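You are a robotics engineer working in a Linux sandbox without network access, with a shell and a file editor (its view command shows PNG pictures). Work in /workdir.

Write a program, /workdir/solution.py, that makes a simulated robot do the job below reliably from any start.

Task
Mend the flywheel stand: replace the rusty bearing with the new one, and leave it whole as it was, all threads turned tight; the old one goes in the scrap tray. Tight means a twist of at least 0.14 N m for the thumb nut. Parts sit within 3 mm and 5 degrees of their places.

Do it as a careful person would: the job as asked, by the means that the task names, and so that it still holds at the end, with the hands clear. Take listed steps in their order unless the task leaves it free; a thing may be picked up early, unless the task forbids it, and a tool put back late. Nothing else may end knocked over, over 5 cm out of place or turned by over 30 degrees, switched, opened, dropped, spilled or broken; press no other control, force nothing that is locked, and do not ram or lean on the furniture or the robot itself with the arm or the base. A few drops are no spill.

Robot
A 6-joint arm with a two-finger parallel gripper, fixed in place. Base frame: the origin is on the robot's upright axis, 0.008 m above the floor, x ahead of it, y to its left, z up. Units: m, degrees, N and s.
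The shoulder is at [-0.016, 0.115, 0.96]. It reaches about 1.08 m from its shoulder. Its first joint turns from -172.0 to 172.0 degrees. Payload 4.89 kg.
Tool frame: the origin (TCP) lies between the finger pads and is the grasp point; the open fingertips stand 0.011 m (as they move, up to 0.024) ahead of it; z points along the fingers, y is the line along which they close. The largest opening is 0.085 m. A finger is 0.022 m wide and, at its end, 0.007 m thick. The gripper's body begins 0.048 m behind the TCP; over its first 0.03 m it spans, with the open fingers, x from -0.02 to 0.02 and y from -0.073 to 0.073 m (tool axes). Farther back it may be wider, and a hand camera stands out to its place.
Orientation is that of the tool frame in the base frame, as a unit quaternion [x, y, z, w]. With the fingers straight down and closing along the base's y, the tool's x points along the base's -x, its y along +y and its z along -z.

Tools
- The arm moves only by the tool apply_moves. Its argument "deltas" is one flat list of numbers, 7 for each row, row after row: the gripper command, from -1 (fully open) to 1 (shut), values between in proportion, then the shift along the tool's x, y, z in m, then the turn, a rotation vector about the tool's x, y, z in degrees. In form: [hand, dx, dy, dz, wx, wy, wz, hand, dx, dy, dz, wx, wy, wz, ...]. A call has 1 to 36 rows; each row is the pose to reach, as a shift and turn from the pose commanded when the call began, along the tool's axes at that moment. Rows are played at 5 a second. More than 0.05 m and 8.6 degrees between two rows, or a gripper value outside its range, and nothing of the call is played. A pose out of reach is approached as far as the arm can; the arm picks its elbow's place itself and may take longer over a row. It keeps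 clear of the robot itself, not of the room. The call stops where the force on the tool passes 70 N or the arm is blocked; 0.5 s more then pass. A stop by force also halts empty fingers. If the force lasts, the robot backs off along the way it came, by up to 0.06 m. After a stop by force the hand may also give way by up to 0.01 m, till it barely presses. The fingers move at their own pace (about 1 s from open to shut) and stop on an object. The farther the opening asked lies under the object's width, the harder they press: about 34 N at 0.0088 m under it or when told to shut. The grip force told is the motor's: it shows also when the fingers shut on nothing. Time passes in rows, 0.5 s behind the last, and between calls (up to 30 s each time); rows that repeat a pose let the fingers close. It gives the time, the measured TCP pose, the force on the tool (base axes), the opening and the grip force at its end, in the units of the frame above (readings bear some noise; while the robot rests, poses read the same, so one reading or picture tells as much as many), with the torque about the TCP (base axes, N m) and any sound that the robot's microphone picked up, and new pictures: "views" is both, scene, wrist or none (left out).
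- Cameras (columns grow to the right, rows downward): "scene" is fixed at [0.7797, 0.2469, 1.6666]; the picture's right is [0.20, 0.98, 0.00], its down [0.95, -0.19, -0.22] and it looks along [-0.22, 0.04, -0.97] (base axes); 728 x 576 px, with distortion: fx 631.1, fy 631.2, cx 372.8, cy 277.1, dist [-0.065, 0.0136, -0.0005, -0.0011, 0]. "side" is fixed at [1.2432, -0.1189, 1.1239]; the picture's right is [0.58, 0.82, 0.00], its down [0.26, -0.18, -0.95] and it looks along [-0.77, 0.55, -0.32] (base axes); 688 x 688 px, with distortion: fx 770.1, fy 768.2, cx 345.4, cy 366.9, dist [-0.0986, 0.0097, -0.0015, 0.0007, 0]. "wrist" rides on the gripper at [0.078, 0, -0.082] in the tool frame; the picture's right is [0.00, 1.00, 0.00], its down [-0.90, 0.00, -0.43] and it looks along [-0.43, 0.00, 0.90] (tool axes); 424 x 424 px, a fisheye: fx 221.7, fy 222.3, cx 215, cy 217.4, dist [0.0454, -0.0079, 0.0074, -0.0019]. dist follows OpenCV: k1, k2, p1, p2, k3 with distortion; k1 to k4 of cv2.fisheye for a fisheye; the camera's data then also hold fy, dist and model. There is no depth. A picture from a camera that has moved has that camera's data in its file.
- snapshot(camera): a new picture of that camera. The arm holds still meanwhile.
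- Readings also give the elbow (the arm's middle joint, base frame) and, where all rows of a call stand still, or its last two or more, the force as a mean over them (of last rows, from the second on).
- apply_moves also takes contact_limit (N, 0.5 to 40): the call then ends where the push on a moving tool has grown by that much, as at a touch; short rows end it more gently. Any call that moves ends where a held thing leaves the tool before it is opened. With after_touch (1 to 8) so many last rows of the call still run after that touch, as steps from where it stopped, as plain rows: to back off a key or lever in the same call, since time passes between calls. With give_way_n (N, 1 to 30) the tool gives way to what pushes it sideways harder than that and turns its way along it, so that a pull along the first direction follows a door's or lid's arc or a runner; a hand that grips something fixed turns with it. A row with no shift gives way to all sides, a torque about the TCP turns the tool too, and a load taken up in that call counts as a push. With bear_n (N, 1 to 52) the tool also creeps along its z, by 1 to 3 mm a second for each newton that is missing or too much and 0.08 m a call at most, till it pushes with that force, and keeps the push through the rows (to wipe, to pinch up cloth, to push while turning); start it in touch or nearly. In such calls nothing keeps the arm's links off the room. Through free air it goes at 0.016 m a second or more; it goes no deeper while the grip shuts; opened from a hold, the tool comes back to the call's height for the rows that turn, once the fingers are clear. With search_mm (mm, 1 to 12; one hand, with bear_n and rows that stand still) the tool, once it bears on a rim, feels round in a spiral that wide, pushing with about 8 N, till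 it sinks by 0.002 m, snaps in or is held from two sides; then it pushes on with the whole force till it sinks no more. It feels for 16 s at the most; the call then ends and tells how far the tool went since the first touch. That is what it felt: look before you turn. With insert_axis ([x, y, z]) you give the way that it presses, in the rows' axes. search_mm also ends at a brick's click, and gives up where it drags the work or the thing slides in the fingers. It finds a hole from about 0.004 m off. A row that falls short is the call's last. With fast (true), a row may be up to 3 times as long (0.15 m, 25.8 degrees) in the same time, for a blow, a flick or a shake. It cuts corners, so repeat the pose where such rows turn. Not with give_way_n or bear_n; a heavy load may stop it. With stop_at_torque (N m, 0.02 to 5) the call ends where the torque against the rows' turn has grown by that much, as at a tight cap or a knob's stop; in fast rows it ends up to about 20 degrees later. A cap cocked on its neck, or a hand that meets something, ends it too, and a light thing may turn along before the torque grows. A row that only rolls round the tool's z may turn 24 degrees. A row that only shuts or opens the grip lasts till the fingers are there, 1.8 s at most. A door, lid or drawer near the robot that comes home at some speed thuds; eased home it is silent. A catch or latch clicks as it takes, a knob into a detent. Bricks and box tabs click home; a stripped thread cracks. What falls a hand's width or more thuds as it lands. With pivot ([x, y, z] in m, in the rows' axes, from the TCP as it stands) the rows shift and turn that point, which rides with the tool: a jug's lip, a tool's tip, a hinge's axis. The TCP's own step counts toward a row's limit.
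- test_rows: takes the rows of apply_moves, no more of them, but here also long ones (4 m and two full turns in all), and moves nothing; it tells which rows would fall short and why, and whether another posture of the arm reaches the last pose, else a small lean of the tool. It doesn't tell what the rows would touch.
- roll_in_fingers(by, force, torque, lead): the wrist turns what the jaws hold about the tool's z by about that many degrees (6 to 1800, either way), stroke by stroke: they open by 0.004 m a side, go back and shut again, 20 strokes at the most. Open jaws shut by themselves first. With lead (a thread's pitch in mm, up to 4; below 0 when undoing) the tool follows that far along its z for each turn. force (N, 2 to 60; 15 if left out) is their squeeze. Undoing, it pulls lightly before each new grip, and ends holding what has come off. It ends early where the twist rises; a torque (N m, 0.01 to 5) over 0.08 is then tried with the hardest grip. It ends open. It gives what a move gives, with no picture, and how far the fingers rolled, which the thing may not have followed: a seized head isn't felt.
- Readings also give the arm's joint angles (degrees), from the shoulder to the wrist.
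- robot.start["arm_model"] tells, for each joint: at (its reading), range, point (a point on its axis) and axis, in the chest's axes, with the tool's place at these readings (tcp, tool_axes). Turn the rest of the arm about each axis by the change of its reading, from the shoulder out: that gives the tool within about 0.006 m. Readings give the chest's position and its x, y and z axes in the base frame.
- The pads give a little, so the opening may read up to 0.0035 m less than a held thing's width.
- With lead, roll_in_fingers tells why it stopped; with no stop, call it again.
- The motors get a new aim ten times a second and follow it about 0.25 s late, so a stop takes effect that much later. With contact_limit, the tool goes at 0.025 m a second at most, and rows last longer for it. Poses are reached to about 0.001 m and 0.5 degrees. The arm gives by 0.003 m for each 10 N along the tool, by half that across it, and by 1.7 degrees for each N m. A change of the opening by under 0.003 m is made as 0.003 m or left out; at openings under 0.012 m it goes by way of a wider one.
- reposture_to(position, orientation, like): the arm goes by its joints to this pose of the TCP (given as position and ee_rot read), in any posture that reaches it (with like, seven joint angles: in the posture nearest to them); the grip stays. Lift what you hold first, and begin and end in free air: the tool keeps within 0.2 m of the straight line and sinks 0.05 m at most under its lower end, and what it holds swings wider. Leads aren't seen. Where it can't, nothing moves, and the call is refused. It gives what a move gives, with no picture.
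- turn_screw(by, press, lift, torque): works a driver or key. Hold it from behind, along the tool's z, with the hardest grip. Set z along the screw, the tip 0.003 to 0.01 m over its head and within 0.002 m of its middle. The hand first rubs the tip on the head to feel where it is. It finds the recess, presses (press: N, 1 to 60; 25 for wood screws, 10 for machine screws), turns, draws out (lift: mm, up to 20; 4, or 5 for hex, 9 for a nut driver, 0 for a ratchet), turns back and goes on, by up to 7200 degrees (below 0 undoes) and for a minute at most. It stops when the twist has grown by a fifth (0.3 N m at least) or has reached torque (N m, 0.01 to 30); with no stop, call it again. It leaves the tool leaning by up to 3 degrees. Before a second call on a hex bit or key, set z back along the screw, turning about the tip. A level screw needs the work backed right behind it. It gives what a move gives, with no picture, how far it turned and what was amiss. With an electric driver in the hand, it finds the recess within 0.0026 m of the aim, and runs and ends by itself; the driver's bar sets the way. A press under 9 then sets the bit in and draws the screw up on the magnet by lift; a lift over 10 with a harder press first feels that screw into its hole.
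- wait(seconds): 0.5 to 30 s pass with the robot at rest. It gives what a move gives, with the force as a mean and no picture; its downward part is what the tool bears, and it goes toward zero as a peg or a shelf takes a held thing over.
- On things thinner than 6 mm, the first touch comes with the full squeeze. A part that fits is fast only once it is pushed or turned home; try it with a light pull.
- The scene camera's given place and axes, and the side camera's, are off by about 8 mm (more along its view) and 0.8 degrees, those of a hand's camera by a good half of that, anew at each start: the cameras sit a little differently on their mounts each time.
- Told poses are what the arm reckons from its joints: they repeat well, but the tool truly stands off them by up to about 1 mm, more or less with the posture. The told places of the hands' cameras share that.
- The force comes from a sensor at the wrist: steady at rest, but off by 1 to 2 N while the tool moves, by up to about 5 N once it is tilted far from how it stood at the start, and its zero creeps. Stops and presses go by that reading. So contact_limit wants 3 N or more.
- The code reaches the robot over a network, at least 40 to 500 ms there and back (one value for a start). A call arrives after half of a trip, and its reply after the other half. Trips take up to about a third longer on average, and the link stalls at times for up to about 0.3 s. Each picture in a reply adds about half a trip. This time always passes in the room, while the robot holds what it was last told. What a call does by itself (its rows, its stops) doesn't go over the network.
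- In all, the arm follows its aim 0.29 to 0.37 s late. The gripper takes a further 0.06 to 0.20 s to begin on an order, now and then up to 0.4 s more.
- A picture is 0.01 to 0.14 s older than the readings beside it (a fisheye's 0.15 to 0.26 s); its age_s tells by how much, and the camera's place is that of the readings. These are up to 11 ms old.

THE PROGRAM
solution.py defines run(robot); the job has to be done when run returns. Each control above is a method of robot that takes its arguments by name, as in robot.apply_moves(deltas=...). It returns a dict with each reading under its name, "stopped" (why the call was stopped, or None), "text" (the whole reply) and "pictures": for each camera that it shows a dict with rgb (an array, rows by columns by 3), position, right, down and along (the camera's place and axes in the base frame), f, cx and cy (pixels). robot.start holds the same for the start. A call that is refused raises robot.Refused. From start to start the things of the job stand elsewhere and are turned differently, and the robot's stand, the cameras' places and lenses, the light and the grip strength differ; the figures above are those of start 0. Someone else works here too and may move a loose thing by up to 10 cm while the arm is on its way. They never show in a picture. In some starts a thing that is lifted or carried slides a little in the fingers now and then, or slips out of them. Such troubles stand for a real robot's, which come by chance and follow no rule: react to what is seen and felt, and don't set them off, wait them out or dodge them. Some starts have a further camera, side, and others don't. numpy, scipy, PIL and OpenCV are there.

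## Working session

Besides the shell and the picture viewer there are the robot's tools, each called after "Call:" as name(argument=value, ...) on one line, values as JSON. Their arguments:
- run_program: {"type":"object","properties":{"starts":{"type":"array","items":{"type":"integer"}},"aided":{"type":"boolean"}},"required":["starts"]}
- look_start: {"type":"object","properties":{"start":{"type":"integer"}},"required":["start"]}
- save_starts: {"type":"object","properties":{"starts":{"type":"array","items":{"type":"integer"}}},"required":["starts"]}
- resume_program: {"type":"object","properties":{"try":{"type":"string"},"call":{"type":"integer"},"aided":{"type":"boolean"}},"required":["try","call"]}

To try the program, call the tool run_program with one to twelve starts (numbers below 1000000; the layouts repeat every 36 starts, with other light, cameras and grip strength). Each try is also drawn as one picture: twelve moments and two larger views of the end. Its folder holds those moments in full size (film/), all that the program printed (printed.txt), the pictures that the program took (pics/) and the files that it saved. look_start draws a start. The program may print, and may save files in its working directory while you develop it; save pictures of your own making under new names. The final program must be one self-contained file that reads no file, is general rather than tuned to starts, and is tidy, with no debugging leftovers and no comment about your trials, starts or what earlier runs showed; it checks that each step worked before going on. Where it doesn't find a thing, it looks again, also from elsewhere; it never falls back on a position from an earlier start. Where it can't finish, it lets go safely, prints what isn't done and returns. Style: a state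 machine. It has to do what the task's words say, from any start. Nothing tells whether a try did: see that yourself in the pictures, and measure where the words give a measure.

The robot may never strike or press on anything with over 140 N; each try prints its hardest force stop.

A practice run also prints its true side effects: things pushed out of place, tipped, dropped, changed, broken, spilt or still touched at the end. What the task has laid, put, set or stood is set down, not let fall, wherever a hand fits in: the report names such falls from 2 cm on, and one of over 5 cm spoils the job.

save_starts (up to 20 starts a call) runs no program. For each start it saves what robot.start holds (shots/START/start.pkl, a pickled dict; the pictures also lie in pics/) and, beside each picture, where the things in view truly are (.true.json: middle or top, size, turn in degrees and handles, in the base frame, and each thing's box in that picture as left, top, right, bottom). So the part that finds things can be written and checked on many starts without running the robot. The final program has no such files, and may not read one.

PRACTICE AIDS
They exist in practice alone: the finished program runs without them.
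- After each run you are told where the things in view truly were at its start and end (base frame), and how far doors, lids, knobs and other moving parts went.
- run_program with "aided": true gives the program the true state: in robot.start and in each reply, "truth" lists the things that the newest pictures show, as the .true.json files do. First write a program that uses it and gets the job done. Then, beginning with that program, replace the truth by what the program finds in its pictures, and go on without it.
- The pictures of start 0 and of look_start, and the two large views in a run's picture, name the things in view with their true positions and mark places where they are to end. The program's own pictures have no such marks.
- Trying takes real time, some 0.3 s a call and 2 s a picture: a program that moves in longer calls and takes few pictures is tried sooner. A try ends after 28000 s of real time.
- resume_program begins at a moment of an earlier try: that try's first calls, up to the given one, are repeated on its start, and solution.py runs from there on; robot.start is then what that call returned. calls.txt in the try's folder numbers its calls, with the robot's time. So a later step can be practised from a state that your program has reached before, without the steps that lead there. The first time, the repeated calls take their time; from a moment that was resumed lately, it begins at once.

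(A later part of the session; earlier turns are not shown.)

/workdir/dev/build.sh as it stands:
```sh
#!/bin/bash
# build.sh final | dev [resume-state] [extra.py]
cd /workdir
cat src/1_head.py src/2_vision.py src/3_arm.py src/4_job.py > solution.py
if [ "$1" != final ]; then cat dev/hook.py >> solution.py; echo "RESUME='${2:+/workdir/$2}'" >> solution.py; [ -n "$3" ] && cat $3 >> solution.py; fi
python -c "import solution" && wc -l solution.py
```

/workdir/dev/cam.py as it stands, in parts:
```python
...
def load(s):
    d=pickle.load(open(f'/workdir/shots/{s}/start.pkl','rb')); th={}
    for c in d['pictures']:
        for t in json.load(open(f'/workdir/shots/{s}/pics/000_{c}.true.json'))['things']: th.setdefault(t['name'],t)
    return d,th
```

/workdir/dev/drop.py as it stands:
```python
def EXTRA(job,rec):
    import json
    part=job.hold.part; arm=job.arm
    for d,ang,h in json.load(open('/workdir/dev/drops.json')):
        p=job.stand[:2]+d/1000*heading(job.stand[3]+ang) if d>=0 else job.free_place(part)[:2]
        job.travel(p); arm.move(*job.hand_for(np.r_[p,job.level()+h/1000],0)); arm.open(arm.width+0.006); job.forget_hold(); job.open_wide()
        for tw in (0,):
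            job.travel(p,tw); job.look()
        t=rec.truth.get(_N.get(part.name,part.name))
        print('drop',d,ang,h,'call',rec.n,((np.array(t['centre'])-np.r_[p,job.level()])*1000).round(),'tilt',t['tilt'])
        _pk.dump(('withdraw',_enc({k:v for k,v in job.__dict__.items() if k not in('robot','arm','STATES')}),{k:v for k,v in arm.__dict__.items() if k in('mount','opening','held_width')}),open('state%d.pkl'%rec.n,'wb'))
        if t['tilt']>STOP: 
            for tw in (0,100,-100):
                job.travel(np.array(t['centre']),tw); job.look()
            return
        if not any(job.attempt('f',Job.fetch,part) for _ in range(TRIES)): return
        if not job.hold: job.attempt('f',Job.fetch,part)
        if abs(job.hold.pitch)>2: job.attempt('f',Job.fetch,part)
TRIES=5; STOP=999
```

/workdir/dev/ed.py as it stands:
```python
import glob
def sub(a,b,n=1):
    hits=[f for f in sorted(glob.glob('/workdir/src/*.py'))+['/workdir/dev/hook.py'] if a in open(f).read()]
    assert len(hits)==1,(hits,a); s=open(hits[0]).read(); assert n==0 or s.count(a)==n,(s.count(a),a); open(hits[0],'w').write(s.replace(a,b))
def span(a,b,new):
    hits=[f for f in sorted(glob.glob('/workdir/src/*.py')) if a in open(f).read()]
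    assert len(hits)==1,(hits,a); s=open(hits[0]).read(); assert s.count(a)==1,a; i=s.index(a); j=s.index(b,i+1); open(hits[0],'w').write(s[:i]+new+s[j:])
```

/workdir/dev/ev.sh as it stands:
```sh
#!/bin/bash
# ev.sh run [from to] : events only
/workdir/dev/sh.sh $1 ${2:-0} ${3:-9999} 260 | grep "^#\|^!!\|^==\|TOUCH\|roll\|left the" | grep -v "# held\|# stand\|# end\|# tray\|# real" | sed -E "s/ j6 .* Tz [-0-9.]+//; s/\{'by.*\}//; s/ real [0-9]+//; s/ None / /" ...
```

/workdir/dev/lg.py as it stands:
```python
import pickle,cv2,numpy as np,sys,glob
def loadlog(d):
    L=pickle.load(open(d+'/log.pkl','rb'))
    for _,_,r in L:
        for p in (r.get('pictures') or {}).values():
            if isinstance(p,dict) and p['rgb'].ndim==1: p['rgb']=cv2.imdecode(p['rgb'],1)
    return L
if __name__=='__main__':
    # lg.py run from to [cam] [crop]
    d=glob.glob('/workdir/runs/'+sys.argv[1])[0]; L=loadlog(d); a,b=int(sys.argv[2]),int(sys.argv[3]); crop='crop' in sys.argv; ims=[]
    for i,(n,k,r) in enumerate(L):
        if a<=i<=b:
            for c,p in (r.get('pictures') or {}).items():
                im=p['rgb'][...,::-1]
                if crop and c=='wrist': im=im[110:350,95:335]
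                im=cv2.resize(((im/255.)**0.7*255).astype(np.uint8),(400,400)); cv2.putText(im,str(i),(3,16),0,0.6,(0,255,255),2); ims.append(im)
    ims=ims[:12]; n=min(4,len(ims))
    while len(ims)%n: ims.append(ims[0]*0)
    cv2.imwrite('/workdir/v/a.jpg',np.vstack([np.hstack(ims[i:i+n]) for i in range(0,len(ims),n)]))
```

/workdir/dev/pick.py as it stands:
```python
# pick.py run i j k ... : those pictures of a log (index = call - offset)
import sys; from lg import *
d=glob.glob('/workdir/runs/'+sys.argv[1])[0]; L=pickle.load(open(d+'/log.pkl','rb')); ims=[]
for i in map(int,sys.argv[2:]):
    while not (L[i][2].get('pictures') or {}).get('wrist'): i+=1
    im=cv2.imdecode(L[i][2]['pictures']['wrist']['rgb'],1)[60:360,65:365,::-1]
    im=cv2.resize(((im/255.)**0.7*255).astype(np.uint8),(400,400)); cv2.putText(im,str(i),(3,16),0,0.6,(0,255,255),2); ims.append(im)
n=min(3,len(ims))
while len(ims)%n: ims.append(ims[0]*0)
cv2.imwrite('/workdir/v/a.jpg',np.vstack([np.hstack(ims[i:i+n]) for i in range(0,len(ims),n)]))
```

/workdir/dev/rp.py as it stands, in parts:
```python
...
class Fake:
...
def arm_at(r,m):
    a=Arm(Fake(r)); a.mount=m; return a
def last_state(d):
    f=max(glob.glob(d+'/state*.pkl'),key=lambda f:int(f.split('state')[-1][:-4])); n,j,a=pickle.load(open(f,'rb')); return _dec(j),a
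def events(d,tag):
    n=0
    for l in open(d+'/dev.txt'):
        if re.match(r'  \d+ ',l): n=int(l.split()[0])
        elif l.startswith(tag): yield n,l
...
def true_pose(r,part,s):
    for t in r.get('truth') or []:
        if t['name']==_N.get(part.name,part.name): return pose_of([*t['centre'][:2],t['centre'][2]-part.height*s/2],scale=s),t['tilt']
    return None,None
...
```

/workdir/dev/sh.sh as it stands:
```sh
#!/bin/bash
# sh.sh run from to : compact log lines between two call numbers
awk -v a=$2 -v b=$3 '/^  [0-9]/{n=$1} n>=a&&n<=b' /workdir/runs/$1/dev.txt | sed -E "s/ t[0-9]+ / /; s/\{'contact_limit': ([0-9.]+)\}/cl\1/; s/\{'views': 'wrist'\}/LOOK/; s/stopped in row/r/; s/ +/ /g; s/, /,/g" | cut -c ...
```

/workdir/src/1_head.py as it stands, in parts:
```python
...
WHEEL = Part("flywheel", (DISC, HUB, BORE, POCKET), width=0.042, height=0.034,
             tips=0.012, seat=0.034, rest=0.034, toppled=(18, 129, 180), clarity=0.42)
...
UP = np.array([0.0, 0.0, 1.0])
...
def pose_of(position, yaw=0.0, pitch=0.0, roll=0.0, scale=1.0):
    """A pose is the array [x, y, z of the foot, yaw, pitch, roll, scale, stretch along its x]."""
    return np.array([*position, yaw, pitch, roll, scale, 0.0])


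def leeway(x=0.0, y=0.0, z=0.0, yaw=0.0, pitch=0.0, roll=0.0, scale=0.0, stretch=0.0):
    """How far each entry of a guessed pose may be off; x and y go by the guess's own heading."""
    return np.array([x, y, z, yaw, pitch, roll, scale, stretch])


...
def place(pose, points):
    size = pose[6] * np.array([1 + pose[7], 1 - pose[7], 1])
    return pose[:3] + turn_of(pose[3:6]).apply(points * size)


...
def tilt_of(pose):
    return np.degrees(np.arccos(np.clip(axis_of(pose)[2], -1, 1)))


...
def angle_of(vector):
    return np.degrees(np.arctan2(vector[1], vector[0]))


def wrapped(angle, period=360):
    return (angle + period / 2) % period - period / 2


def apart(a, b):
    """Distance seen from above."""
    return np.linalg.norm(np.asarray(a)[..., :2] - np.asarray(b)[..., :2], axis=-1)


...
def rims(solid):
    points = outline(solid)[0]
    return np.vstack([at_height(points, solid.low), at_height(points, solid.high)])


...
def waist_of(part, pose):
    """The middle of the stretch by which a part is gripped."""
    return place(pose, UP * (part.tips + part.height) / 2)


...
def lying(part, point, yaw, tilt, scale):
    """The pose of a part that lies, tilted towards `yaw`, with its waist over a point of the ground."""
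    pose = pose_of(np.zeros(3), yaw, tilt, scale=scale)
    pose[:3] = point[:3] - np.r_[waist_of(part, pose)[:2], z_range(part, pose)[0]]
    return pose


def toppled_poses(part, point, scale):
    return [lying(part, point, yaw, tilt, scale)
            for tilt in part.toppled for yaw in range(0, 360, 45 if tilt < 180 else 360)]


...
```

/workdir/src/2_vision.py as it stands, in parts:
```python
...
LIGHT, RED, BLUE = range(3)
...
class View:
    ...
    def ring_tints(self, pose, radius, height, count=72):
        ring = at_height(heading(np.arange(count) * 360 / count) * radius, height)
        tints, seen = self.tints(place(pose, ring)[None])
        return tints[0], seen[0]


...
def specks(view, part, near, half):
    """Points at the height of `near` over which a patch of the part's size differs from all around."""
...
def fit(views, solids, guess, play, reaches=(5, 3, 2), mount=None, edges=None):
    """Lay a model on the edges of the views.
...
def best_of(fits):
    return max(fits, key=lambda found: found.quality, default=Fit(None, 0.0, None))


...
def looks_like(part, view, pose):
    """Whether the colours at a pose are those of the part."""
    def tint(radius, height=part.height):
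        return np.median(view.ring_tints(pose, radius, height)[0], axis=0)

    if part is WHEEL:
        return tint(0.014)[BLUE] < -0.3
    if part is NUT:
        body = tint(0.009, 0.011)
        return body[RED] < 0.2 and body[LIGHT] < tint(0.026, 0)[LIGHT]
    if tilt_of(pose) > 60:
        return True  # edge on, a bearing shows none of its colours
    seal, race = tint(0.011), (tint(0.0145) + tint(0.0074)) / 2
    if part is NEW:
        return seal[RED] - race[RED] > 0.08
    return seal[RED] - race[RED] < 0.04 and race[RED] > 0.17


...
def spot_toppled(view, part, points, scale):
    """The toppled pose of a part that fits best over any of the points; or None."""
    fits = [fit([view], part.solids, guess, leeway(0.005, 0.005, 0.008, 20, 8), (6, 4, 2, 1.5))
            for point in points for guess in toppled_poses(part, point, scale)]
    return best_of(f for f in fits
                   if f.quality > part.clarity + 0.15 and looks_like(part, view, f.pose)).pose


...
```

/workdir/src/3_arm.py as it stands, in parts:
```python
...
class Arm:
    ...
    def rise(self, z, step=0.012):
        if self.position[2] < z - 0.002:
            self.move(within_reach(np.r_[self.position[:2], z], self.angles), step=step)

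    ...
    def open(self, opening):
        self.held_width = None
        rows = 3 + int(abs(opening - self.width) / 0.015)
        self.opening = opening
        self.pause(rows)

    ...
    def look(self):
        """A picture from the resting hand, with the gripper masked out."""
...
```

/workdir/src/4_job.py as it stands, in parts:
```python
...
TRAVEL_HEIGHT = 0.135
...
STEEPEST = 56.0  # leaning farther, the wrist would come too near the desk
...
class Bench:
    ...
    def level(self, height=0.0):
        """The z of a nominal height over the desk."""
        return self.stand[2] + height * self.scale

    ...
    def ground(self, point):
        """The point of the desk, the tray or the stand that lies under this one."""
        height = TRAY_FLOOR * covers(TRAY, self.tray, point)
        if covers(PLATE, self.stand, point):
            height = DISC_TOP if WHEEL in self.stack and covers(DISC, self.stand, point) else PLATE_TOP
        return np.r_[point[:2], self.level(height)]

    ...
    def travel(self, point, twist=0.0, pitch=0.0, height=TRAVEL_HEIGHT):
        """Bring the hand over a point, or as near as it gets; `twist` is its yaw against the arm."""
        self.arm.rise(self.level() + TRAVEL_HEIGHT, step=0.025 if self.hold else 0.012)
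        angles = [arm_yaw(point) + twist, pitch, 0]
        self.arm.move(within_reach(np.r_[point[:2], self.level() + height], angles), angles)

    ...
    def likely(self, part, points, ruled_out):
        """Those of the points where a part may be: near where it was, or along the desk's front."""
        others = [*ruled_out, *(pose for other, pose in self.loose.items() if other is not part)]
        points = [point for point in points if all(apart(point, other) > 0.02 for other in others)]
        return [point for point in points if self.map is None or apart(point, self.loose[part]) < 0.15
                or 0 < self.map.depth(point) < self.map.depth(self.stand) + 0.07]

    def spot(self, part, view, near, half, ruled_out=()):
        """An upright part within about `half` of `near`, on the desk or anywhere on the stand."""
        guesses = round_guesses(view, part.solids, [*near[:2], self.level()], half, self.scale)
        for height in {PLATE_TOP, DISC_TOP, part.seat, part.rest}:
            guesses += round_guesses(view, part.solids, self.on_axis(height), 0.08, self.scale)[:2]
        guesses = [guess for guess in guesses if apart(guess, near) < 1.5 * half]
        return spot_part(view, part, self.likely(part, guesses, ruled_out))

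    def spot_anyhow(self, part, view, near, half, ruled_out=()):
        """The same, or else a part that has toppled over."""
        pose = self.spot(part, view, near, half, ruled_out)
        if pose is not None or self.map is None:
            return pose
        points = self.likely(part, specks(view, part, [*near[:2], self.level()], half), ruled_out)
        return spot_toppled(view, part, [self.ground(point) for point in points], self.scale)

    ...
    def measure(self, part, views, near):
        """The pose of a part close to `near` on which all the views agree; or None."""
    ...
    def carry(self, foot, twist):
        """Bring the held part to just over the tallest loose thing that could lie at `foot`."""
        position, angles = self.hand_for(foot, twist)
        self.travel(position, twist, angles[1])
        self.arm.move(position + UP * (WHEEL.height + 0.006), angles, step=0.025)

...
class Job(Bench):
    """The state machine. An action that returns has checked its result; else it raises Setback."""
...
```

```bash
cd /workdir/dev && ./ev.sh 030_start3; ./sh.sh 030_start3 344 362 130
```

```text
== fetch the flywheel call 328
# locate flywheel [ 0.3803 0.7515 0.802 0.0046 180. 0. 0.9672 0. ] ERR [ 0.3 -0.5 32. ] mm true yaw 157.0 tilt 180
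# again flywheel q 0.80 [-0.3 -0.3 -0.5]
!! fetch the flywheel: the flywheel had to be rocked to get at its hub
== fetch the flywheel call 349
!! fetch the flywheel: the flywheel is nowhere to be seen
== fetch the flywheel call 427
# locate flywheel [ 0.3973 0.7792 0.8056 237.3547 129. 0. 0.9583 0. ] ERR [ 6.3 11.2 57.6] mm true yaw 153.0 tilt 129
# again flywheel q 0.88 [ 0.3 0.1 -0.5]
!! fetch the flywheel: the flywheel has to be stood upright and gripped afresh
== fetch the flywheel call 484
 489 mv17 cl4.0 [673.1 502.9 822.7] [-140.3 56.2 0.1] w40.0 34.2 r 17: TOUCH
# locate flywheel [0.6844 0.5102 0.7694 0. 0. 0. 0.9549 0. ] ERR [ 0.4 -0.8 -0.6] mm true yaw -59.0 tilt 0
# again flywheel q 0.81 [-0.7 -0.4 0.9]
 344 mv2 LOOK [399.8 784.2 905.7] [ 57.4 -15.2 -0.2] j6 0.2 F [0.33,-0.22,0.82] Tz 0.01 w85.1 0.1 
# again flywheel q 0.80 [-0.3 -0.3 -0.5]
 345 mv7 [399.8 784.2 905.7] [ 57.4 -15.2 -0.2] j6 0.2 F [0.33,-0.16,0.82] Tz 0.01 w12.4 0.0 
 346 mv13 cl8 [400.9 783.6 842.2] [ 57.4 -15.1 -0.2] j6 0.2 F [0.5,0.0,0.0] Tz 0.02 w12.4 0.0 
 347 mv2 cl8 [400.8 783.8 835.7] [ 57.4 -15.2 -0.2] j6 0.2 F [0.4,1.4,0.2] Tz -0.02 w12.4 0.1 
 348 mv1 cl8 [400.7 783.7 832. ] [ 57.4 -15.2 -0.2] j6 0.2 F [0.4,0.2,0.1] Tz 0.01 w12.4 0.0 
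 349 mv17 cl25 [411.2 799.4 806.9] [ 57.3 -14.8 0.3] j6 0.1 F [1.1,1.2,0.9] Tz 0.01 w12.4 0.0 
!! fetch the flywheel: the flywheel had to be rocked to get at its hub
== fetch the flywheel call 349 real 37
 350 mv9 [411.3 800. 905.8] [ 57.3 -15. 0.3] j6 0.1 F [0.0,0.8,0.2] Tz -0.05 w12.4 0.1 
 351 mv7 [411.3 800. 905.7] [ 57.3 -15. 0.3] j6 0.2 F [0.24,0.7,-0.05] Tz -0.05 w85.1 0.1 
 352 mv3 [329.5 783.6 924. ] [61.7 0. 0.4] j6 -0.1 F [0.5,-0.2,-0.1] Tz -0.01 w85.1 0.0 
 353 mv2 LOOK [329.6 783.6 924. ] [61.6 0. 0.4] j6 0.0 F [0.21,-0.39,-0.23] Tz -0.01 w85.1 0.1 
 354 mv4 [431.3 719.8 925.1] [53.4 0. -0.3] j6 -0.1 F [0.6,-0.4,0.0] Tz -0.01 w85.1 0.0 
 355 mv2 LOOK [431. 720.2 925. ] [53.4 -0.1 -0.4] j6 -0.1 F [0.55,-0.15,-0.21] Tz 0.0 w85.1 0.0 
 356 mv2 [379.2 751.6 903.7] [57.6 -0.2 0.1] j6 -0.2 F [0.3,-0.8,0.2] Tz 0.02 w85.1 0.0 
 357 mv2 LOOK [379.5 751.3 903.7] [57.6 -0.2 0.3] j6 -0.2 F [0.38,-0.73,0.04] Tz 0.01 w85.1 0.1 
 358 mv2 LOOK [379.5 751.3 903.6] [57.6 -0.2 0.3] j6 -0.2 F [0.36,-0.8,0.04] Tz 0.0 w85.1 0.1 
 359 mv3 [347.6 812.6 924.6] [61.5 0. 0. ] j6 0.0 F [0.6,-0.8,-0.5] Tz 0.01 w85.1 0.0 
 360 mv2 LOOK [347.9 812.4 924.4] [61.5 0. 0.2] j6 0.0 F [0.6,-0.47,-0.32] Tz 0.0 w85.1 0.0 
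 361 mv4 [448.9 748. 924.6] [53.5 0. 0.4] j6 -0.2 F [1.0,0.0,-0.1] Tz 0.01 w85.1 0.1 
 362 mv2 LOOK [448.8 748.1 924.5] [53.5 -0. 0.3] j6 -0.2 F [0.74,-0.33,-0.43] Tz 0.02 w85.1 0.0 
```

```bash
cd /workdir/dev && cat > t27.py <<'E'
from rp import *
d='/workdir/runs/030_start3'; L=loadlog(d); nm,j,a=pickle.load(open(d+'/state349.pkl','rb')); job=Job(Fake(L[0][2])); job.__dict__.update(dec(j))
T=np.array([0.3973,0.7792,0.8056,237.35,129,0,0.9583,0]); W=job.ground(waist_of(WHEEL,T))
idx=[i for i in range(353-328,478-328) if 'views' in L[i][1]][:26]
for i in idx:
    v=arm_at(L[i][2],a['mount']).look(); f=fit([v],WHEEL.solids,T,leeway(.002,.002,.002,3,3),(3,2,1.5))
    sp=[p for p in specks(v,WHEEL,W+[0.01,0,0],0.04)]
    out=[]
    for reaches,play in (((6,4,2,1.5),leeway(0.005,0.005,0.008,20,8)),((12,6,3,1.5),leeway(0.01,0.01,0.008,20,8)),((16,8,4,2,1.5),leeway(0.01,0.01,0.008,20,8))):
        b=best_of(fit([v],WHEEL.solids,g,play,reaches) for p in sp for g in toppled_poses(WHEEL,p,job.scale))
        out.append('-' if b.pose is None else '%.2f/%3.0f'%(b.quality,tilt_of(b.pose)))
    print(i+328,'q%.2f'%f.quality,looks_like(WHEEL,v,f.pose),[int(apart(p,W)*1000) for p in sp],*out,job.spot(WHEEL,v,W,0.04) is not None)
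E
python t27.py
```

```text
353 q0.85 True [6] 0.47/126 0.86/129 0.87/129 False
355 q0.85 True [6] 0.84/129 0.85/129 0.84/129 False
357 q0.83 True [6] 0.85/128 0.49/129 0.84/128 False
358 q0.83 True [6] 0.44/126 0.65/129 0.83/128 False
360 q0.83 True [8] 0.35/122 0.35/122 0.36/122 False
362 q0.80 True [11] 0.40/128 0.43/122 0.57/119 False
364 q0.79 True [11] 0.38/127 0.36/121 0.50/120 False
365 q0.80 True [11] 0.36/127 0.48/122 0.49/120 False
367 q0.86 True [6] 0.47/122 0.86/129 0.86/129 False
369 q0.72 True [11] 0.37/131 0.65/125 0.66/125 False
371 q0.79 True [32] 0.31/119 0.37/146 0.39/ 10 False
373 q0.68 True [11] 0.41/127 0.61/130 0.71/129 False
374 q0.66 True [11] 0.36/127 0.65/130 0.68/128 False
376 q0.88 True [11] 0.38/125 0.52/123 0.85/129 False
378 q0.79 True [25] 0.48/127 0.54/126 0.53/127 False
380 q0.87 True [11] 0.52/123 0.86/129 0.85/129 False
383 q0.00 False [] - - - False
385 q0.00 True [] - - - False
387 q0.90 True [19] 0.48/121 0.70/128 0.88/129 False
389 q0.86 True [11] 0.68/141 0.86/128 0.86/128 False
391 q0.77 True [16] 0.49/121 0.48/115 0.52/120 False
394 q0.90 True [11] 0.64/164 0.90/129 0.90/129 False
396 q0.84 True [12] 0.69/130 0.83/129 0.84/129 False
398 q0.90 True [11] 0.60/125 0.92/128 0.88/128 False
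399 q0.87 True [11] 0.60/125 0.90/128 0.86/128 False
402 q0.88 True [11] 0.37/125 0.57/119 0.89/129 False
```

```bash
cd /workdir/dev && cat > t27.py <<'E'
from rp import *
d='/workdir/runs/030_start3'; L=loadlog(d); nm,j,a=pickle.load(open(d+'/state349.pkl','rb')); job=Job(Fake(L[0][2])); job.__dict__.update(dec(j))
T=np.array([0.3973,0.7792,0.8056,237.35,129,0,0.9583,0]); W=job.ground(waist_of(WHEEL,T))
idx=[i for i in range(353-328,478-328) if 'views' in L[i][1]][:26]
def centred(v,part,g,p,h):
    pts=place(g,np.vstack([rims(s) for s in part.solids]))-v.origin
    pts=v.origin+pts*((p[2]+h-v.origin[2])/pts[:,2:])
    g=g.copy(); g[:2]+=(p-(pts.min(0)+pts.max(0))/2)[:2]; return g
R=[]
for i in idx:
    v=arm_at(L[i][2],a['mount']).look()
    sp=[p for p in specks(v,WHEEL,W+[0.01,0,0],0.04)]
    if not sp: continue
    out=[]
    G=[g for p in sp for g in toppled_poses(WHEEL,p,job.scale)]; C=[centred(v,WHEEL,g,sp[0],0.02) for g in G]
    for GG,reaches,play in ((C,(6,4,2,1.5),leeway(0.005,0.005,0.008,20,8)),(C,(12,6,3,1.5),leeway(0.005,0.005,0.008,20,8)),(C,(16,8,4,2,1.5),leeway(0.005,0.005,0.008,20,8)),(G,(16,8,4,2,1.5),leeway(0.005,0.005,0.008,20,8)),(G,(16,12,8,6,4,2,1.5),leeway(0.005,0.005,0.008,20,8)),(G,(20,12,8,5,3,1.5),leeway(0.005,0.005,0.008,20,8))):
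        b=best_of(fit([v],WHEEL.solids,g,play,reaches) for g in GG)
        b2=best_of([b,*(fit([v],WHEEL.solids,b.pose+leeway(yaw=y),play,reaches) for y in (-15,0,15))])
        out+=[b.quality,b2.quality]
    R.append(out)
R=np.array(R); print(len(R),(R>0.57).sum(0),(R>0.66).sum(0),R.mean(0)*100)
E
python t27.py
```

```text
24 [11 13 14 17 18 18 18 22 16 20 17 19] [11 13 14 17 18 18 17 22 15 17 14 16] [55.7 61.3 62.3 69.3 71.5 72.9 73.  79.4 71.1 75.3 69.  71.4]
```

```bash
cd /workdir/dev && cat > x.py <<'E'
from ed import *
sub('''    return [lying(part, point, yaw, tilt, scale)
            for tilt in part.toppled for yaw in range(0, 360, 45 if tilt < 180 else 360)]
''','''    return [lying(part, point, yaw, tilt, scale) for tilt in part.toppled
            for yaw in range(0, 360, 45 if tilt <= 90 else 15 if tilt < 180 else 360)]
''')
sub('''    fits = [fit([view], part.solids, guess, leeway(0.005, 0.005, 0.008, 20, 8), (6, 4, 2, 1.5))
''','''    reaches = (16, 8, 4, 2, 1.5) if part is WHEEL else (6, 4, 2, 1.5)
    fits = [fit([view], part.solids, guess, leeway(0.005, 0.005, 0.008, 20, 8), reaches)
''')
E
python x.py; cat > t27.py <<'E'
from rp import *
d='/workdir/runs/030_start3'; L=loadlog(d); nm,j,a=pickle.load(open(d+'/state349.pkl','rb')); job=Job(Fake(L[0][2])); job.__dict__.update(dec(j))
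T=np.array([0.3973,0.7792,0.8056,237.35,129,0,0.9583,0]); W=job.ground(waist_of(WHEEL,T))
idx=[i for i in range(353-328,478-328) if 'views' in L[i][1]][:26]
t=time.time()
for i in idx:
    v=arm_at(L[i][2],a['mount']).look(); p=job.spot_anyhow(WHEEL,v,W+[0.01,0,0],0.04)
    print('-' if p is None else '%.0f/%.0f'%(tilt_of(p),apart(p,T)*1000),end=' ')
print(time.time()-t)
E
python t27.py; ./sh.sh 030_start3 476 492 130; python pick.py 030_start3 16 29 153
```

```text
129/1 129/2 128/1 128/1 129/1 129/1 129/1 129/1 129/2 128/0 - 124/2 124/2 129/2 - 129/2 - - 129/4 128/1 120/5 129/1 129/1 128/2 128/2 129/2 54.336018562316895
 476 mv20 [396.5 776.9 905.1] [ 34.5 -32.8 0.2] j6 23.2 F [0.2,1.4,0.7] Tz -0.09 w85.1 0.1 
 477 mv4 [397.5 779.5 904.1] [ 57. -38.8 0.2] j6 0.5 F [-0.3,1.3,1.1] Tz -0.12 w85.1 0.0 
 478 mv5 [397.5 779.5 904.1] [ 56.9 -38.8 0.2] j6 0.5 F [-0.3,1.19,1.15] Tz -0.13 w53.3 0.1 
 479 mv17 cl8 [360.1 719.4 862.7] [ 57.4 -38.9 0.2] j6 0.0 F [0.8,2.1,1.6] Tz -0.07 w53.3 0.0 
 480 mv2 cl8 [359.1 719.8 856. ] [ 57.4 -38.9 0.2] j6 0.1 F [0.0,1.6,1.8] Tz -0.09 w53.3 0.1 
 481 mv1 cl8 [359. 719.8 851.9] [ 57.4 -38.9 0.2] j6 0.1 F [-0.2,1.4,2.2] Tz -0.09 w53.3 0.0 
 482 mv2 LOOK [359. 719.8 851.8] [ 57.4 -38.9 0.2] j6 0.1 F [-0.15,1.56,2.2] Tz -0.11 w53.3 0.0 
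# again flywheel q 0.88 [ 0.3 0.1 -0.5]
 483 mv22 cl5 [380.4 752.4 802.4] [ 57.4 -38.9 0.2] j6 0.0 F [-0.3,1.7,2.2] Tz -0.13 w53.3 0.2 
 484 mv6 [381.1 752.4 802.5] [ 57.4 -38.9 0.2] j6 0.0 F [-0.96,1.43,1.72] Tz -0.13 w40.0 34.1 
!! fetch the flywheel: the flywheel has to be stood upright and gripped afresh
== fetch the flywheel call 484 real 318
 485 mv5 [380.8 752.2 904.9] [ 57.4 -38.6 0.2] j6 0.0 F [0.1,1.5,-3.8] Tz -0.08 w40.0 33.5 
 486 mv20 [530.9 625.4 904.5] [-43.8 10. 0.6] j6 83.8 F [-0.1,0.5,-5.1] Tz 0.01 w40.0 34.1 
 487 mv20 [673.3 502.6 904.3] [-140.4 55.9 0.1] j6 172.4 F [-1.1,2.3,-2.9] Tz -0.31 w40.0 33.8 
 488 mv2 [672.7 504.3 862.9] [-140.4 55.9 0.1] j6 172.4 F [-0.3,1.9,-2.9] Tz -0.21 w40.0 33.6 
 489 mv17 cl4.0 [673.1 502.9 822.7] [-140.3 56.2 0.1] j6 172.4 F [-1.3,1.7,-1.2] Tz -0.29 w40.0 34.2 r 17: TOUCH
 490 mv3 [673.1 502.8 822.6] [-140.3 56.2 0.1] j6 172.4 F [-0.99,1.73,1.3] Tz -0.21 w45.5 0.1 
 491 mv7 [673.3 503.2 904.8] [-140.4 56. 0. ] j6 172.4 F [-0.1,1.6,1.7] Tz -0.17 w45.5 0.0 
 492 mv5 [673.3 503.2 904.9] [-140.3 56.2 0.1] j6 172.4 F [-0.21,1.6,1.8] Tz -0.19 w85.1 0.0 
```

View /workdir/v/a.jpg

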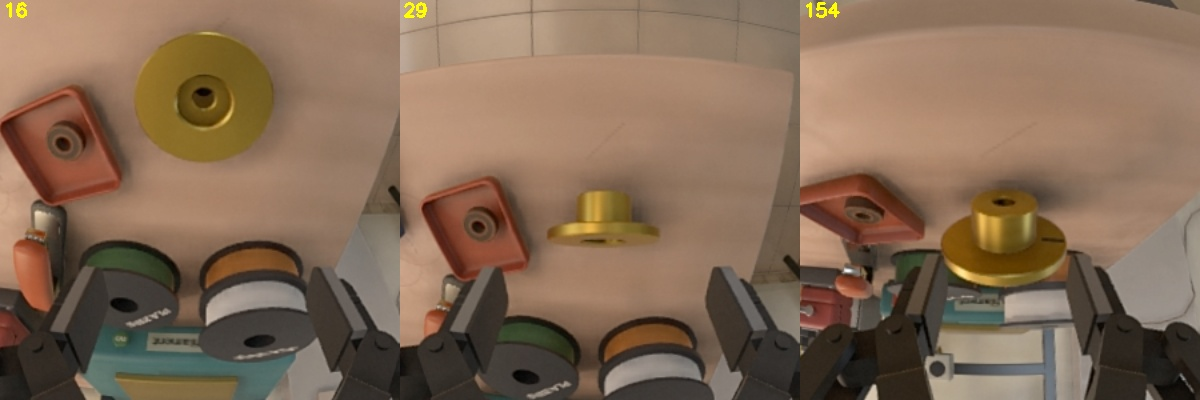

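```bash
cd /workdir/dev && cat > x.py <<'E'
from ed import *
sub('''        self.travel(position, twist, angles[1])
''','''        height = TRAVEL_HEIGHT + 0.03 * (self.hold.pitch > STEEPEST)  # held on edge, it hangs lower
        self.arm.rise(self.level() + height, step=0.025)
        self.travel(position, twist, angles[1], height)
''')
E
python x.py; echo '[[12,180,110],[75,0,105],[25,0,110],[105,180,105],[8,180,110],[88,0,105]]' > drops.json; sed -i 's/TRIES=5/TRIES=7/' drop.py; ./build.sh dev runs/029_start3/state326.pkl dev/drop.py
```

```text
1571 solution.py
```

Call:
resume_program(try="029_start3", call=326, aided=true)

```text
start 3: the program ran to its end; ended at 809 s after 3 calls; force stops 0; side effects: none; picture: runs/031_start3/film.png
truly, at the start (base frame, m): flywheel stand base middle [0.596, 0.623, 0.809], turned -25.0 degrees; new bearing middle [0.758, 0.488, 0.774], turned -179.0 degrees; brass flywheel middle [0.596, 0.623, 0.819], turned -25.0 degrees; thumb nut middle [0.596, 0.623, 0.843], turned -25.0 degrees; scrap top [0.457, 0.731, 0.773], turned -31.0 degrees
truly, at the end (base frame, m): flywheel stand base middle [0.596, 0.623, 0.809], turned -25.0 degrees; new bearing middle [0.596, 0.623, 0.805], turned 76.0 degrees; brass flywheel middle [0.418, 0.72, 0.797], turned -1.0 degrees; thumb nut middle [0.752, 0.573, 0.777], turned 145.0 degrees; rusty bearing middle [0.465, 0.731, 0.778], turned -100.0 degrees; scrap top [0.481, 0.733, 0.773], turned -34.0 degrees; scrap tray middle [0.481, 0.733, 0.778], turned -34.0 degrees; stapler arm middle [0.609, 0.802, 0.809], turned to -0.0 degrees (shut 0.0, open 9.0); stapler middle [0.608, 0.801, 0.785], turned 36.0 degrees; filament spool middle [0.559,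 0.88, 0.789], turned 7.0 degrees; filament spool middle [0.445, 0.952, 0.828], turned -13.0 degrees; filament spool middle [0.445, 0.952, 0.789], turned -33.0 degrees; plywood offcut middle [0.701, 0.86, 0.773], turned 42.0 degrees; pencil sharpener crank middle [0.771, 0.785, 0.84], turned to 0.0 degrees (shut 0.0, open 360.0); filament printer start button middle [0.632, 0.948, 0.803], slid to -0.0 (shut 0.0, open 0.002); filament printer switch middle [0.678, 0.918, 0.803], turned to -11.0 degrees (shut -11.0, open 11.0)
truly, parts that move: stapler arm turns from 0 (shut) to 9 (open) degrees: -0 at the start, -0 to -0 on the way, -0 at the end; pencil sharpener crank turns from 0 (shut) to 360 (open) degrees: 0 at the start, 0 to 0 on the way, 0 at the end; filament printer start button slides from 0 (shut) to 2 (open) mm: -0 at the start, -0 to -0 on the way, -0 at the end; filament printer switch turns from -11 (shut) to 11 (open) degrees: -11 at the start, -11 to -11 on the way, -11 at the end; pencil clamp slides from 0 (shut) to 20 (open) mm: 20 at the start, 20 to 20 on the way, 20 at the end; pens drawer slides from 0 (shut) to 404 (open) mm: 0 at the start, 0 to 0 on the way, 0 at the end
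p,job.level()+h/1000],0)); arm.open(arm.width+0.006); job.forget_hold(); job.open_wide()
    ~~~~~~~~~~^^^
  File "solution.py", line 793, in travel
    self.arm.move(within_reach(np.r_[point[:2], self.level() + height], angles), angles)
    ~~~~~~~~~~~~~^^^^^^^^^^^^^^^^^^^^^^^^^^^^^^^^^^^^^^^^^^^^^^^^^^^^^^^^^^^^^^^^^^^^^^^
  File "solution.py", line 642, in move
    stopped = self.glide(position, angles, **options)
  File "solution.py", line 635, in glide
    stopped = self.play(poses[:now], **options)["stopped"]
              ~~~~~~~~~^^^^^^^^^^^^^^^^^^^^^^^^
  File "solution.py", line 621, in play
    return self.read(self.robot.apply_moves(deltas=deltas, **options))
           ~~~~~~~~~^^^^^^^^^^^^^^^^^^^^^^^^^^^^^^^^^^^^^^^^^^^^^^^^^^
  File "solution.py", line 610, in read
    raise Dropped("a part slipped out of the fingers")
<run_path>.Dropped: a part slipped out of the fingers
```

```bash
cd /workdir && grep "== put on the flywheel" runs/029_start{29,31,33}/dev.txt; python - <<'E'
import sys; sys.path.insert(0,'/workdir/dev')
from t20 import *
for s in (29,31,33):
    j,a=last_state('/workdir/runs/029_start%d'%s); print(s,'tray at',apart(j['tray'],j['stand'])*1000,wrapped(angle_of(j['tray']-j['stand'])-j['stand'][3]),'robot dir',wrapped(angle_of(-j['stand'])-j['stand'][3]))
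E
```

```text
runs/029_start29/dev.txt:== put on the flywheel call 183 real 511
runs/029_start31/dev.txt:== put on the flywheel call 206 real 476
runs/029_start33/dev.txt:== put on the flywheel call 183 real 507
29 tray at 134.7824209353246 174.88846769986867 robot dir -120.6855440387265
31 tray at 196.17925158206558 -169.83159364911324 robot dir -124.24939272973269
33 tray at 161.5555368145598 172.95251283900802 robot dir -101.11499109549399
```

```bash
cd /workdir/dev && echo '[[12,180,110],[65,0,105],[25,0,110],[115,175,105],[8,0,110],[55,10,105]]' > drops.json; ./build.sh dev runs/029_start33/state183.pkl dev/drop.py
```

```text
1571 solution.py
```

Call:
resume_program(try="029_start33", call=183, aided=true)

```text
start 33: the program ran to its end; ended at 1405 s after 336 calls; force stops 0; side effects: none; picture: runs/032_start33/film.png
truly, at the start (base frame, m): flywheel stand base middle [0.166, 0.759, 0.798], turned -1.0 degrees; new bearing middle [0.265, 0.823, 0.762], turned -100.0 degrees; brass flywheel middle [0.166, 0.759, 0.808], turned -1.0 degrees; thumb nut middle [0.166, 0.759, 0.833], turned -169.0 degrees; scrap top [0.007, 0.78, 0.761], turned -3.0 degrees
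truly, at the end (base frame, m): flywheel stand base middle [0.166, 0.759, 0.798], turned -1.0 degrees; new bearing middle [0.167, 0.759, 0.794], turned -64.0 degrees; brass flywheel middle [0.002, 0.776, 0.783], turned 175.0 degrees; thumb nut middle [0.192, 0.891, 0.765], turned 11.0 degrees; rusty bearing middle [-0.087, 0.8, 0.766], turned -95.0 degrees; scrap top [-0.083, 0.792, 0.761], turned -17.0 degrees; scrap tray middle [-0.083, 0.792, 0.766], turned -17.0 degrees; filament spool middle [-0.115, 0.964, 0.819], turned 18.0 degrees; filament spool middle [-0.115, 0.964, 0.778], turned -2.0 degrees; filament spool middle [0.02, 0.958, 0.778], turned 38.0 degrees; stapler arm middle [0.104, 0.916, 0.797], turned to -0.0 degrees (shut 0.0, open 9.0); stapler middle [0.104, 0.914, 0.773], turned 68.0 degrees
truly, parts that move: stapler arm turns from 0 (shut) to 9 (open) degrees: -0 at the start, -0 to -0 on the way, -0 at the end; pencil sharpener crank turns from 0 (shut) to 360 (open) degrees: 0 at the start, 0 to 0 on the way, 0 at the end; pencil clamp slides from 0 (shut) to 20 (open) mm: 20 at the start, 20 to 20 on the way, 20 at the end; pens drawer slides from 0 (shut) to 404 (open) mm: 0 at the start, 0 to 0 on the way, 0 at the end; battery test button slides from 0 (shut) to 2 (open) mm: -0 at the start, -0 to -0 on the way, -0 at the end; filament printer switch turns from -11 (shut) to 11 (open) degrees: -11 at the start, -11 to -11 on the way, -11 at the end; filament printer start button slides from 0 (shut) to 2 (open) mm: -0 at the start, -0 to -0 on the way, -0 at the end; calculator zero key slides from 0 (shut) to 2 (open) mm: -0 at the start, -0 to -0 on the way, -0 at the end
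drop 12 180 110 call 190 [-158.   -2.   16.] tilt 180
f: the flywheel had to be rocked to get at its hub
f: the flywheel cannot be made out
f: the flywheel cannot be made out
f: the flywheel cannot be made out
f: the flywheel cannot be made out
f: the flywheel cannot be made out
f: the flywheel is nowhere to be seen
```

```bash
cd /workdir/dev && ./sh.sh 032_start33 183 222 130 | grep -v "LOOK"; python pick.py 032_start33 7 22 26 34 38 42
```

```text
 184 mv5 [334.7 734.9 893. ] [59.7 -0.1 0.2] j6 -0.1 F [-0.5,0.6,-6.2] Tz 0.02 w41.0 39.9 
 185 mv6 [153.7 759.4 892.4] [72.8 0. 0.3] j6 0.1 F [0.0,0.6,-6.2] Tz 0.01 w41.0 39.7 
 186 mv1 [155.2 759. 901.4] [72.8 -0. 0.4] j6 -0.1 F [-0.1,0.2,-6.0] Tz 0.01 w41.0 40.1 
!! moved scrap tray [0.007,0.78,0.766] [-0.083,0.792,0.766] -3.0 -17.0
 187 mv3 [155.3 759.1 901.9] [72.8 -0. 0.4] j6 -0.1 F [-0.45,0.1,-1.65] Tz -0.01 w47.5 0.0 
 188 mv5 [155.2 759.1 901.8] [72.8 -0. 0.4] j6 -0.1 F [-0.53,0.14,-0.5] Tz -0.02 w85.1 0.2 
 189 mv1 [155.7 759.5 893. ] [72.8 -0.2 -0.3] j6 0.2 F [0.3,0.6,0.1] Tz 0.0 w85.1 0.0 
!! drop 12 180 110 call 190 [-158. -2. 16.] tilt 180
 191 mv5 [ 96.9 776. 912.5] [37.2 0.2 -0.5] j6 40.2 F [0.4,-0.1,-0.5] Tz -0.01 w85.1 0.1 
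 193 mv4 [212.4 740.5 913.3] [28.4 0.1 0.3] j6 39.6 F [-0.5,0.6,0.2] Tz 0.01 w85.1 0.1 
 195 mv2 [155.4 758.9 891.5] [33.1 -0.1 -0.5] j6 39.7 F [0.0,-0.2,-0.4] Tz 0.02 w85.1 0.0 
 198 mv6 [155.3 758.7 958. ] [72.5 -0.2 -0.1] j6 0.3 F [-0.1,0.5,-0.8] Tz -0.01 w85.1 0.1 
 200 mv7 [-65.3 762.4 912.1] [89.7 0.1 -0.2] j6 -0.2 F [-0.6,0.4,-0.6] Tz 0.0 w85.1 0.1 
 202 mv4 [ 53.7 752.8 913. ] [80.3 0. 0.2] j6 -0.1 F [-0.5,0.3,-0.8] Tz -0.02 w85.1 0.0 
 204 mv2 [ -5.3 760.5 892.7] [84.4 0.2 -0. ] j6 0.4 F [0.4,-0.2,0.1] Tz 0.02 w85.1 0.0 
# locate flywheel [ -0.003 0.7563 0.7906 -0.5546 179.9683 -3.2147 0.983 0. ] None ERR [ 0. -0.7 33.6] mm true yaw 176.0 tilt 180
 206 mv3 [ 0.5 794.7 892.8] [ 84.4 -14.9 -0.2] j6 0.2 F [0.2,-0.6,0.3] Tz 0.0 w85.1 0.2 
# again flywheel q 0.94 [-0.1 -0.1 0.1]
 208 mv7 [ 0.5 794.6 892.6] [ 84.4 -14.9 -0.2] j6 0.2 F [0.26,-0.55,0.17] Tz 0.02 w12.9 0.1 
 209 mv13 cl8 [ 0. 794.5 831.6] [ 84.4 -14.9 -0.2] j6 0.2 F [0.8,0.3,0.5] Tz 0.02 w12.9 0.0 
 210 mv2 cl8 [ 1.5 794.4 824.5] [ 84.4 -14.9 0. ] j6 0.1 F [0.4,-0.2,0.8] Tz 0.02 w12.9 0.0 
 211 mv1 cl8 [ 0.8 795.2 820.3] [ 84.4 -14.9 -0.2] j6 0.2 F [0.6,0.6,0.9] Tz 0.04 w12.9 0.0 
 212 mv17 cl25 [ 2.1 814.7 795.1] [ 84.9 -15.1 0.1] j6 -0.3 F [0.4,0.3,1.0] Tz 0.03 w12.9 0.0 
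!! f: the flywheel had to be rocked to get at its hub
 213 mv9 [ 2.1 814.4 893.5] [ 84.9 -15.1 0.1] j6 -0.3 F [0.7,0.1,0.0] Tz 0.04 w12.9 0.1 
 214 mv7 [ 2.1 814.3 893.5] [ 84.9 -15.1 0.1] j6 -0.3 F [0.68,0.06,-0.15] Tz 0.04 w85.1 0.1 
 215 mv3 [-62.8 762.1 912.6] [88.9 0. 0. ] j6 0.2 F [-0.3,0.3,-0.3] Tz 0.0 w85.1 0.1 
 217 mv4 [ 56.3 751.5 912.6] [80. 0.1 0.4] j6 -0.1 F [-0.8,0.4,-0.5] Tz -0.01 w85.1 0.0 
 219 mv2 [ -3.1 755.8 892.3] [84.7 0.1 0.2] j6 -0.3 F [0.1,0.0,-0.3] Tz -0.01 w85.1 0.1 
 222 mv7 [-138.1 877.4 912. ] [134.8 0.1 -0. ] j6 -40.7 F [0.1,0.0,-0.4] Tz 0.03 w85.1 0.1 
```

View /workdir/v/a.jpg

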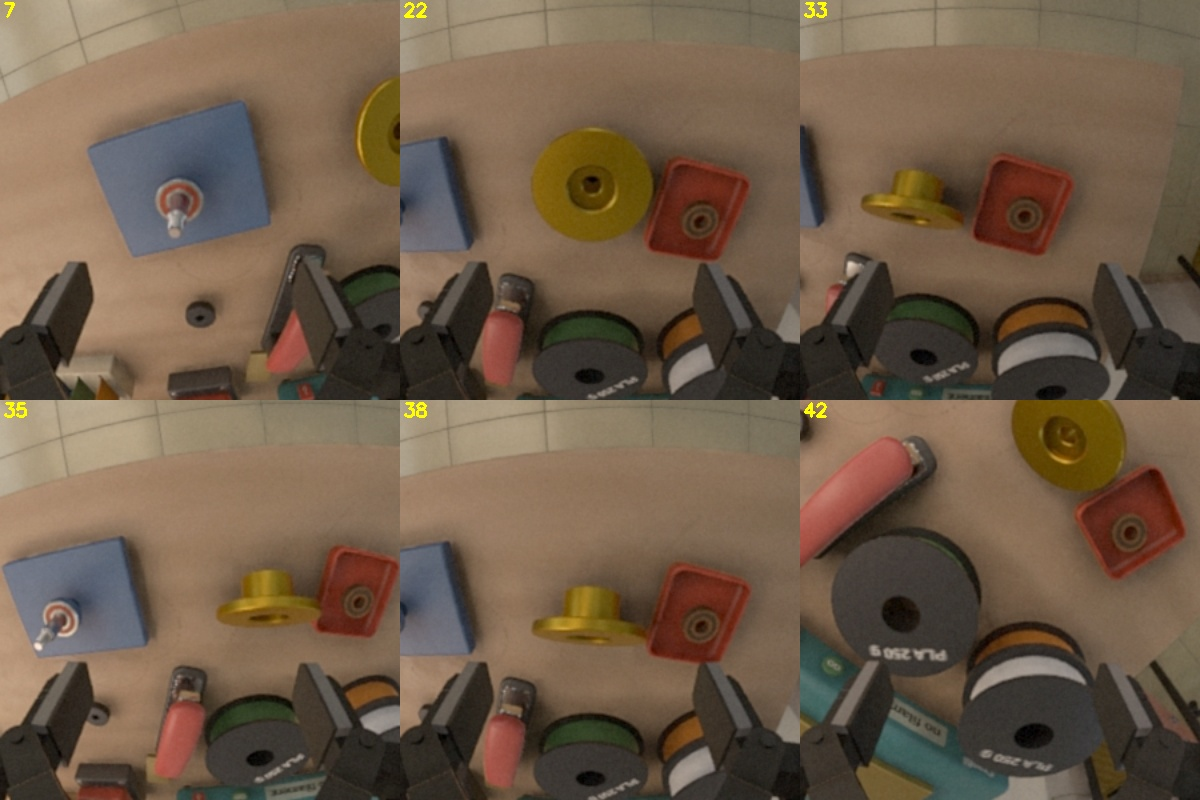

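```bash
cd /workdir/dev && cat > t28.py <<'E'
from rp import *
d='/workdir/runs/032_start33'; L=loadlog(d); nm,j,a=pickle.load(open(d+'/state190.pkl','rb')); job=Job(Fake(L[0][2])); job.__dict__.update(dec(j))
near=np.array([-0.003,0.7563,0.7906,0,180,0,0.98,0]); job.loose[WHEEL]=near
V=[arm_at(L[i][2],a['mount']).look() for i in (33,35,37)]
T=best_of(fit(V,WHEEL.solids,p,leeway(.004,.004,yaw=20),(8,4,2,1.5)) for p in toppled_poses(WHEEL,np.array([0.002,0.772,job.level()]),job.scale)); print(T.quality,T.pose*[1000,1000,1000,1,1,1,1,1]); T=T.pose
for v in V:
    sp=specks(v,WHEEL,np.r_[near[:2],job.level()],0.04); p=job.spot_anyhow(WHEEL,v,near,0.04); f=fit([v],WHEEL.solids,T,leeway(.002,.002),(2,))
    print([(s-waist_of(WHEEL,T))*1000 for s in sp],None if p is None else (p-T)*[1000,1000,1000,1,1,1,1,1],f.quality,looks_like(WHEEL,v,T),np.median(v.ring_tints(T,0.014,0.034)[0],axis=0)*100)
print(job.measure(WHEEL,V,near))
R=[]
for d in sorted(glob.glob('/workdir/runs/0[12][79]*')):
  try:
    L=loadlog(d); j,a=last_state(d)
    for n,l in events(d,'# locate fly'):
        v=arm_at(L[n][2],a['mount']).look(); t,_=true_pose(L[n][2],WHEEL,j['stand'][6])
        R.append(np.median(v.ring_tints(t,0.014,0.034)[0],axis=0))
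  except Exception as e: pass
R=np.array(R)*100; print(len(R),R.min(0),R.mean(0),R.max(0))
E
python t28.py
```

```text
0.6647331118583679 [  3.9 788.5 794.7 259.9 129.    0.    1.    0. ]
[array([  2.5,   6.9, -22.8])] None 0.7991141080856323 True [396.7  23.9 -89.5]
[array([ -2.6,   6.9, -22.8])] None 0.759680449962616 True [403.5  23.1 -90.2]
[array([  2.5,   6.9, -22.8])] None 0.7967849969863892 True [401.4  22.2 -89.2]
None
23 [ 385.5   22.2 -126.4] [428.2  32.8 -93.5] [459.8  40.1 -71.8]
```

```bash
cd /workdir/dev && cat > t28.py <<'E'
from rp import *
d='/workdir/runs/032_start33'; L=loadlog(d); nm,j,a=pickle.load(open(d+'/state190.pkl','rb')); job=Job(Fake(L[0][2])); job.__dict__.update(dec(j))
T=np.array([.0039,.7885,.7947,259.9,129,0,.981,0]); W=np.r_[waist_of(WHEEL,T)[:2],job.level()]
for i in [i for i in range(33,200) if 'views' in L[i][1]][:16]:
    v=arm_at(L[i][2],a['mount']).look(); out=[]
    for dz in (0,0.004):
      for s in specks(v,WHEEL,W,0.04):
       for play,reaches in ((leeway(0.005,0.005,0.008,20,8),(16,8,4,2,1.5)),(leeway(0.01,0.01,0.003,10,2),(16,8,4,2,1.5)),(leeway(0.01,0.01,0.003,10,2),(16,12,8,4,2,1.5))):
        f=best_of(fit([v],WHEEL.solids,g,play,reaches) for g in toppled_poses(WHEEL,s+UP*dz,job.scale))
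        out.append('%.2f/%.0f'%(f.quality,tilt_of(f.pose)))
    print(i,*out)
E
python t28.py
```

```text
33 0.89/128 0.89/128 0.89/128 0.90/128 0.89/128 0.90/128
35 0.81/129 0.82/128 0.80/128 0.81/129 0.83/128 0.83/128
37 0.87/129 0.87/129 0.87/129 0.86/129 0.87/128 0.86/128
38 0.87/129 0.86/129 0.86/129 0.86/129 0.84/128 0.84/128
40 0.37/122 0.34/130 0.34/18 0.37/136 0.34/19 0.33/128
42 0.79/129 0.80/129 0.80/129 0.79/129 0.77/129 0.77/129
44 0.61/143 0.76/128 0.76/128 0.62/143 0.73/128 0.73/128
45 0.60/143 0.75/128 0.75/128 0.59/143 0.69/128 0.70/128
47 0.86/128 0.88/128 0.88/128 0.86/128 0.87/128 0.88/128
49 0.87/129 0.87/129 0.87/129 0.87/128 0.87/128 0.87/128
51 0.77/129 0.80/129 0.80/129 0.77/129 0.80/128 0.80/128
53 0.87/129 0.86/128 0.86/128 0.86/128 0.85/128 0.85/128
54 0.88/129 0.88/129 0.88/129 0.88/129 0.87/128 0.87/128
56 0.73/129 0.76/129 0.76/129 0.73/126 0.72/128 0.73/128
58 0.59/122 0.51/126 0.52/126 0.58/122 0.84/129 0.44/125
60 0.52/122 0.79/129 0.55/126 0.77/129 0.68/129 0.59/126
```

```bash
cd /workdir/dev && cat > t28.py <<'E'
from rp import *
R=[]
for d in sorted(glob.glob('/workdir/runs/029*')):
    L=loadlog(d); j,a=last_state(d); row=[]
    for name,h,r in (('brass flywheel',0.017,0.014),('scrap tray',-0.004,0.025),('filament spool',0,0)):
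        if not r: continue
        v=[]
        for i in range(28,36):
            if 'views' in L[i][1]:
                for t in L[i][2]['truth']:
                    if t['name']==name: v.append(np.median(arm_at(L[i][2],a['mount']).look().ring_tints(pose_of(t['centre']),r,h)[0],axis=0))
        row+=list(np.median(v,0)[1:]*100)
    print(np.array(row),end='')
E
python t28.py
```

```text
[ 33.9 -64.7  88.5 -68.9][ 24.4 -56.6  84.6 -95. ][ 29.6 -61.9  76.8 -62.1][ 24.  -51.8  73.1 -65.5][ 23.8 -48.8  81.5 -66.8]
numpy/_core/fromnumeric.py:3860: RuntimeWarning: Mean of empty slice.
  return _methods._mean(a, axis=axis, dtype=dtype,
numpy/_core/_methods.py:144: RuntimeWarning: invalid value encountered in scalar divide
  ret = ret.dtype.type(ret / rcount)
Traceback (most recent call last):
  File "/workdir/dev/t28.py", line 12, in <module>
    row+=list(np.median(v,0)[1:]*100)
              ~~~~~~~~~~~~~~^^^^
IndexError: invalid index to scalar variable.
```

```bash
cd /workdir/dev && cat > x.py <<'E'
from ed import *
sub('''        return tint(0.014)[BLUE] < -0.3
''','''        return tint(0.014)[BLUE] < -0.3 and tint(0.014)[RED] < 0.58
''')
sub('''        others = [*ruled_out, *(pose for other, pose in self.loose.items() if other is not part)]
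        points = [point for point in points if all(apart(point, other) > 0.02 for other in others)]
''','''        alike = [pose for other, pose in self.loose.items() if part not in (other, WHEEL)]
        points = [point for point in points if all(apart(point, pose) > 0.02 for pose in [*alike, *ruled_out])]
''')
E
python x.py; echo '[[65,0,105],[25,0,110],[8,0,110],[55,10,105]]' > drops.json; sed -i 's/^    part=job.hold.part; arm=job.arm/    part=job.hold.part if job.hold else WHEEL; arm=job.arm\n    if not job.hold and not any(job.attempt("f",Job.fetch,part) for _ in range(3)): return/' drop.py; sed -i 's/TRIES=7/TRIES=5/' drop.py; ./build.sh dev runs/032_start33/state190.pkl dev/drop.py; grep -c . ../runs/032_start33/calls.txt; sed -n '208,215p' ../runs/032_start33/calls.txt | cut -c1-100
```

```text
1572 solution.py
519
208 561.0 s apply_moves
209 564.3 s apply_moves
210 565.4 s apply_moves
211 566.3 s apply_moves
212 570.4 s apply_moves
213 572.8 s apply_moves
214 575.9 s apply_moves
215 577.2 s apply_moves
```

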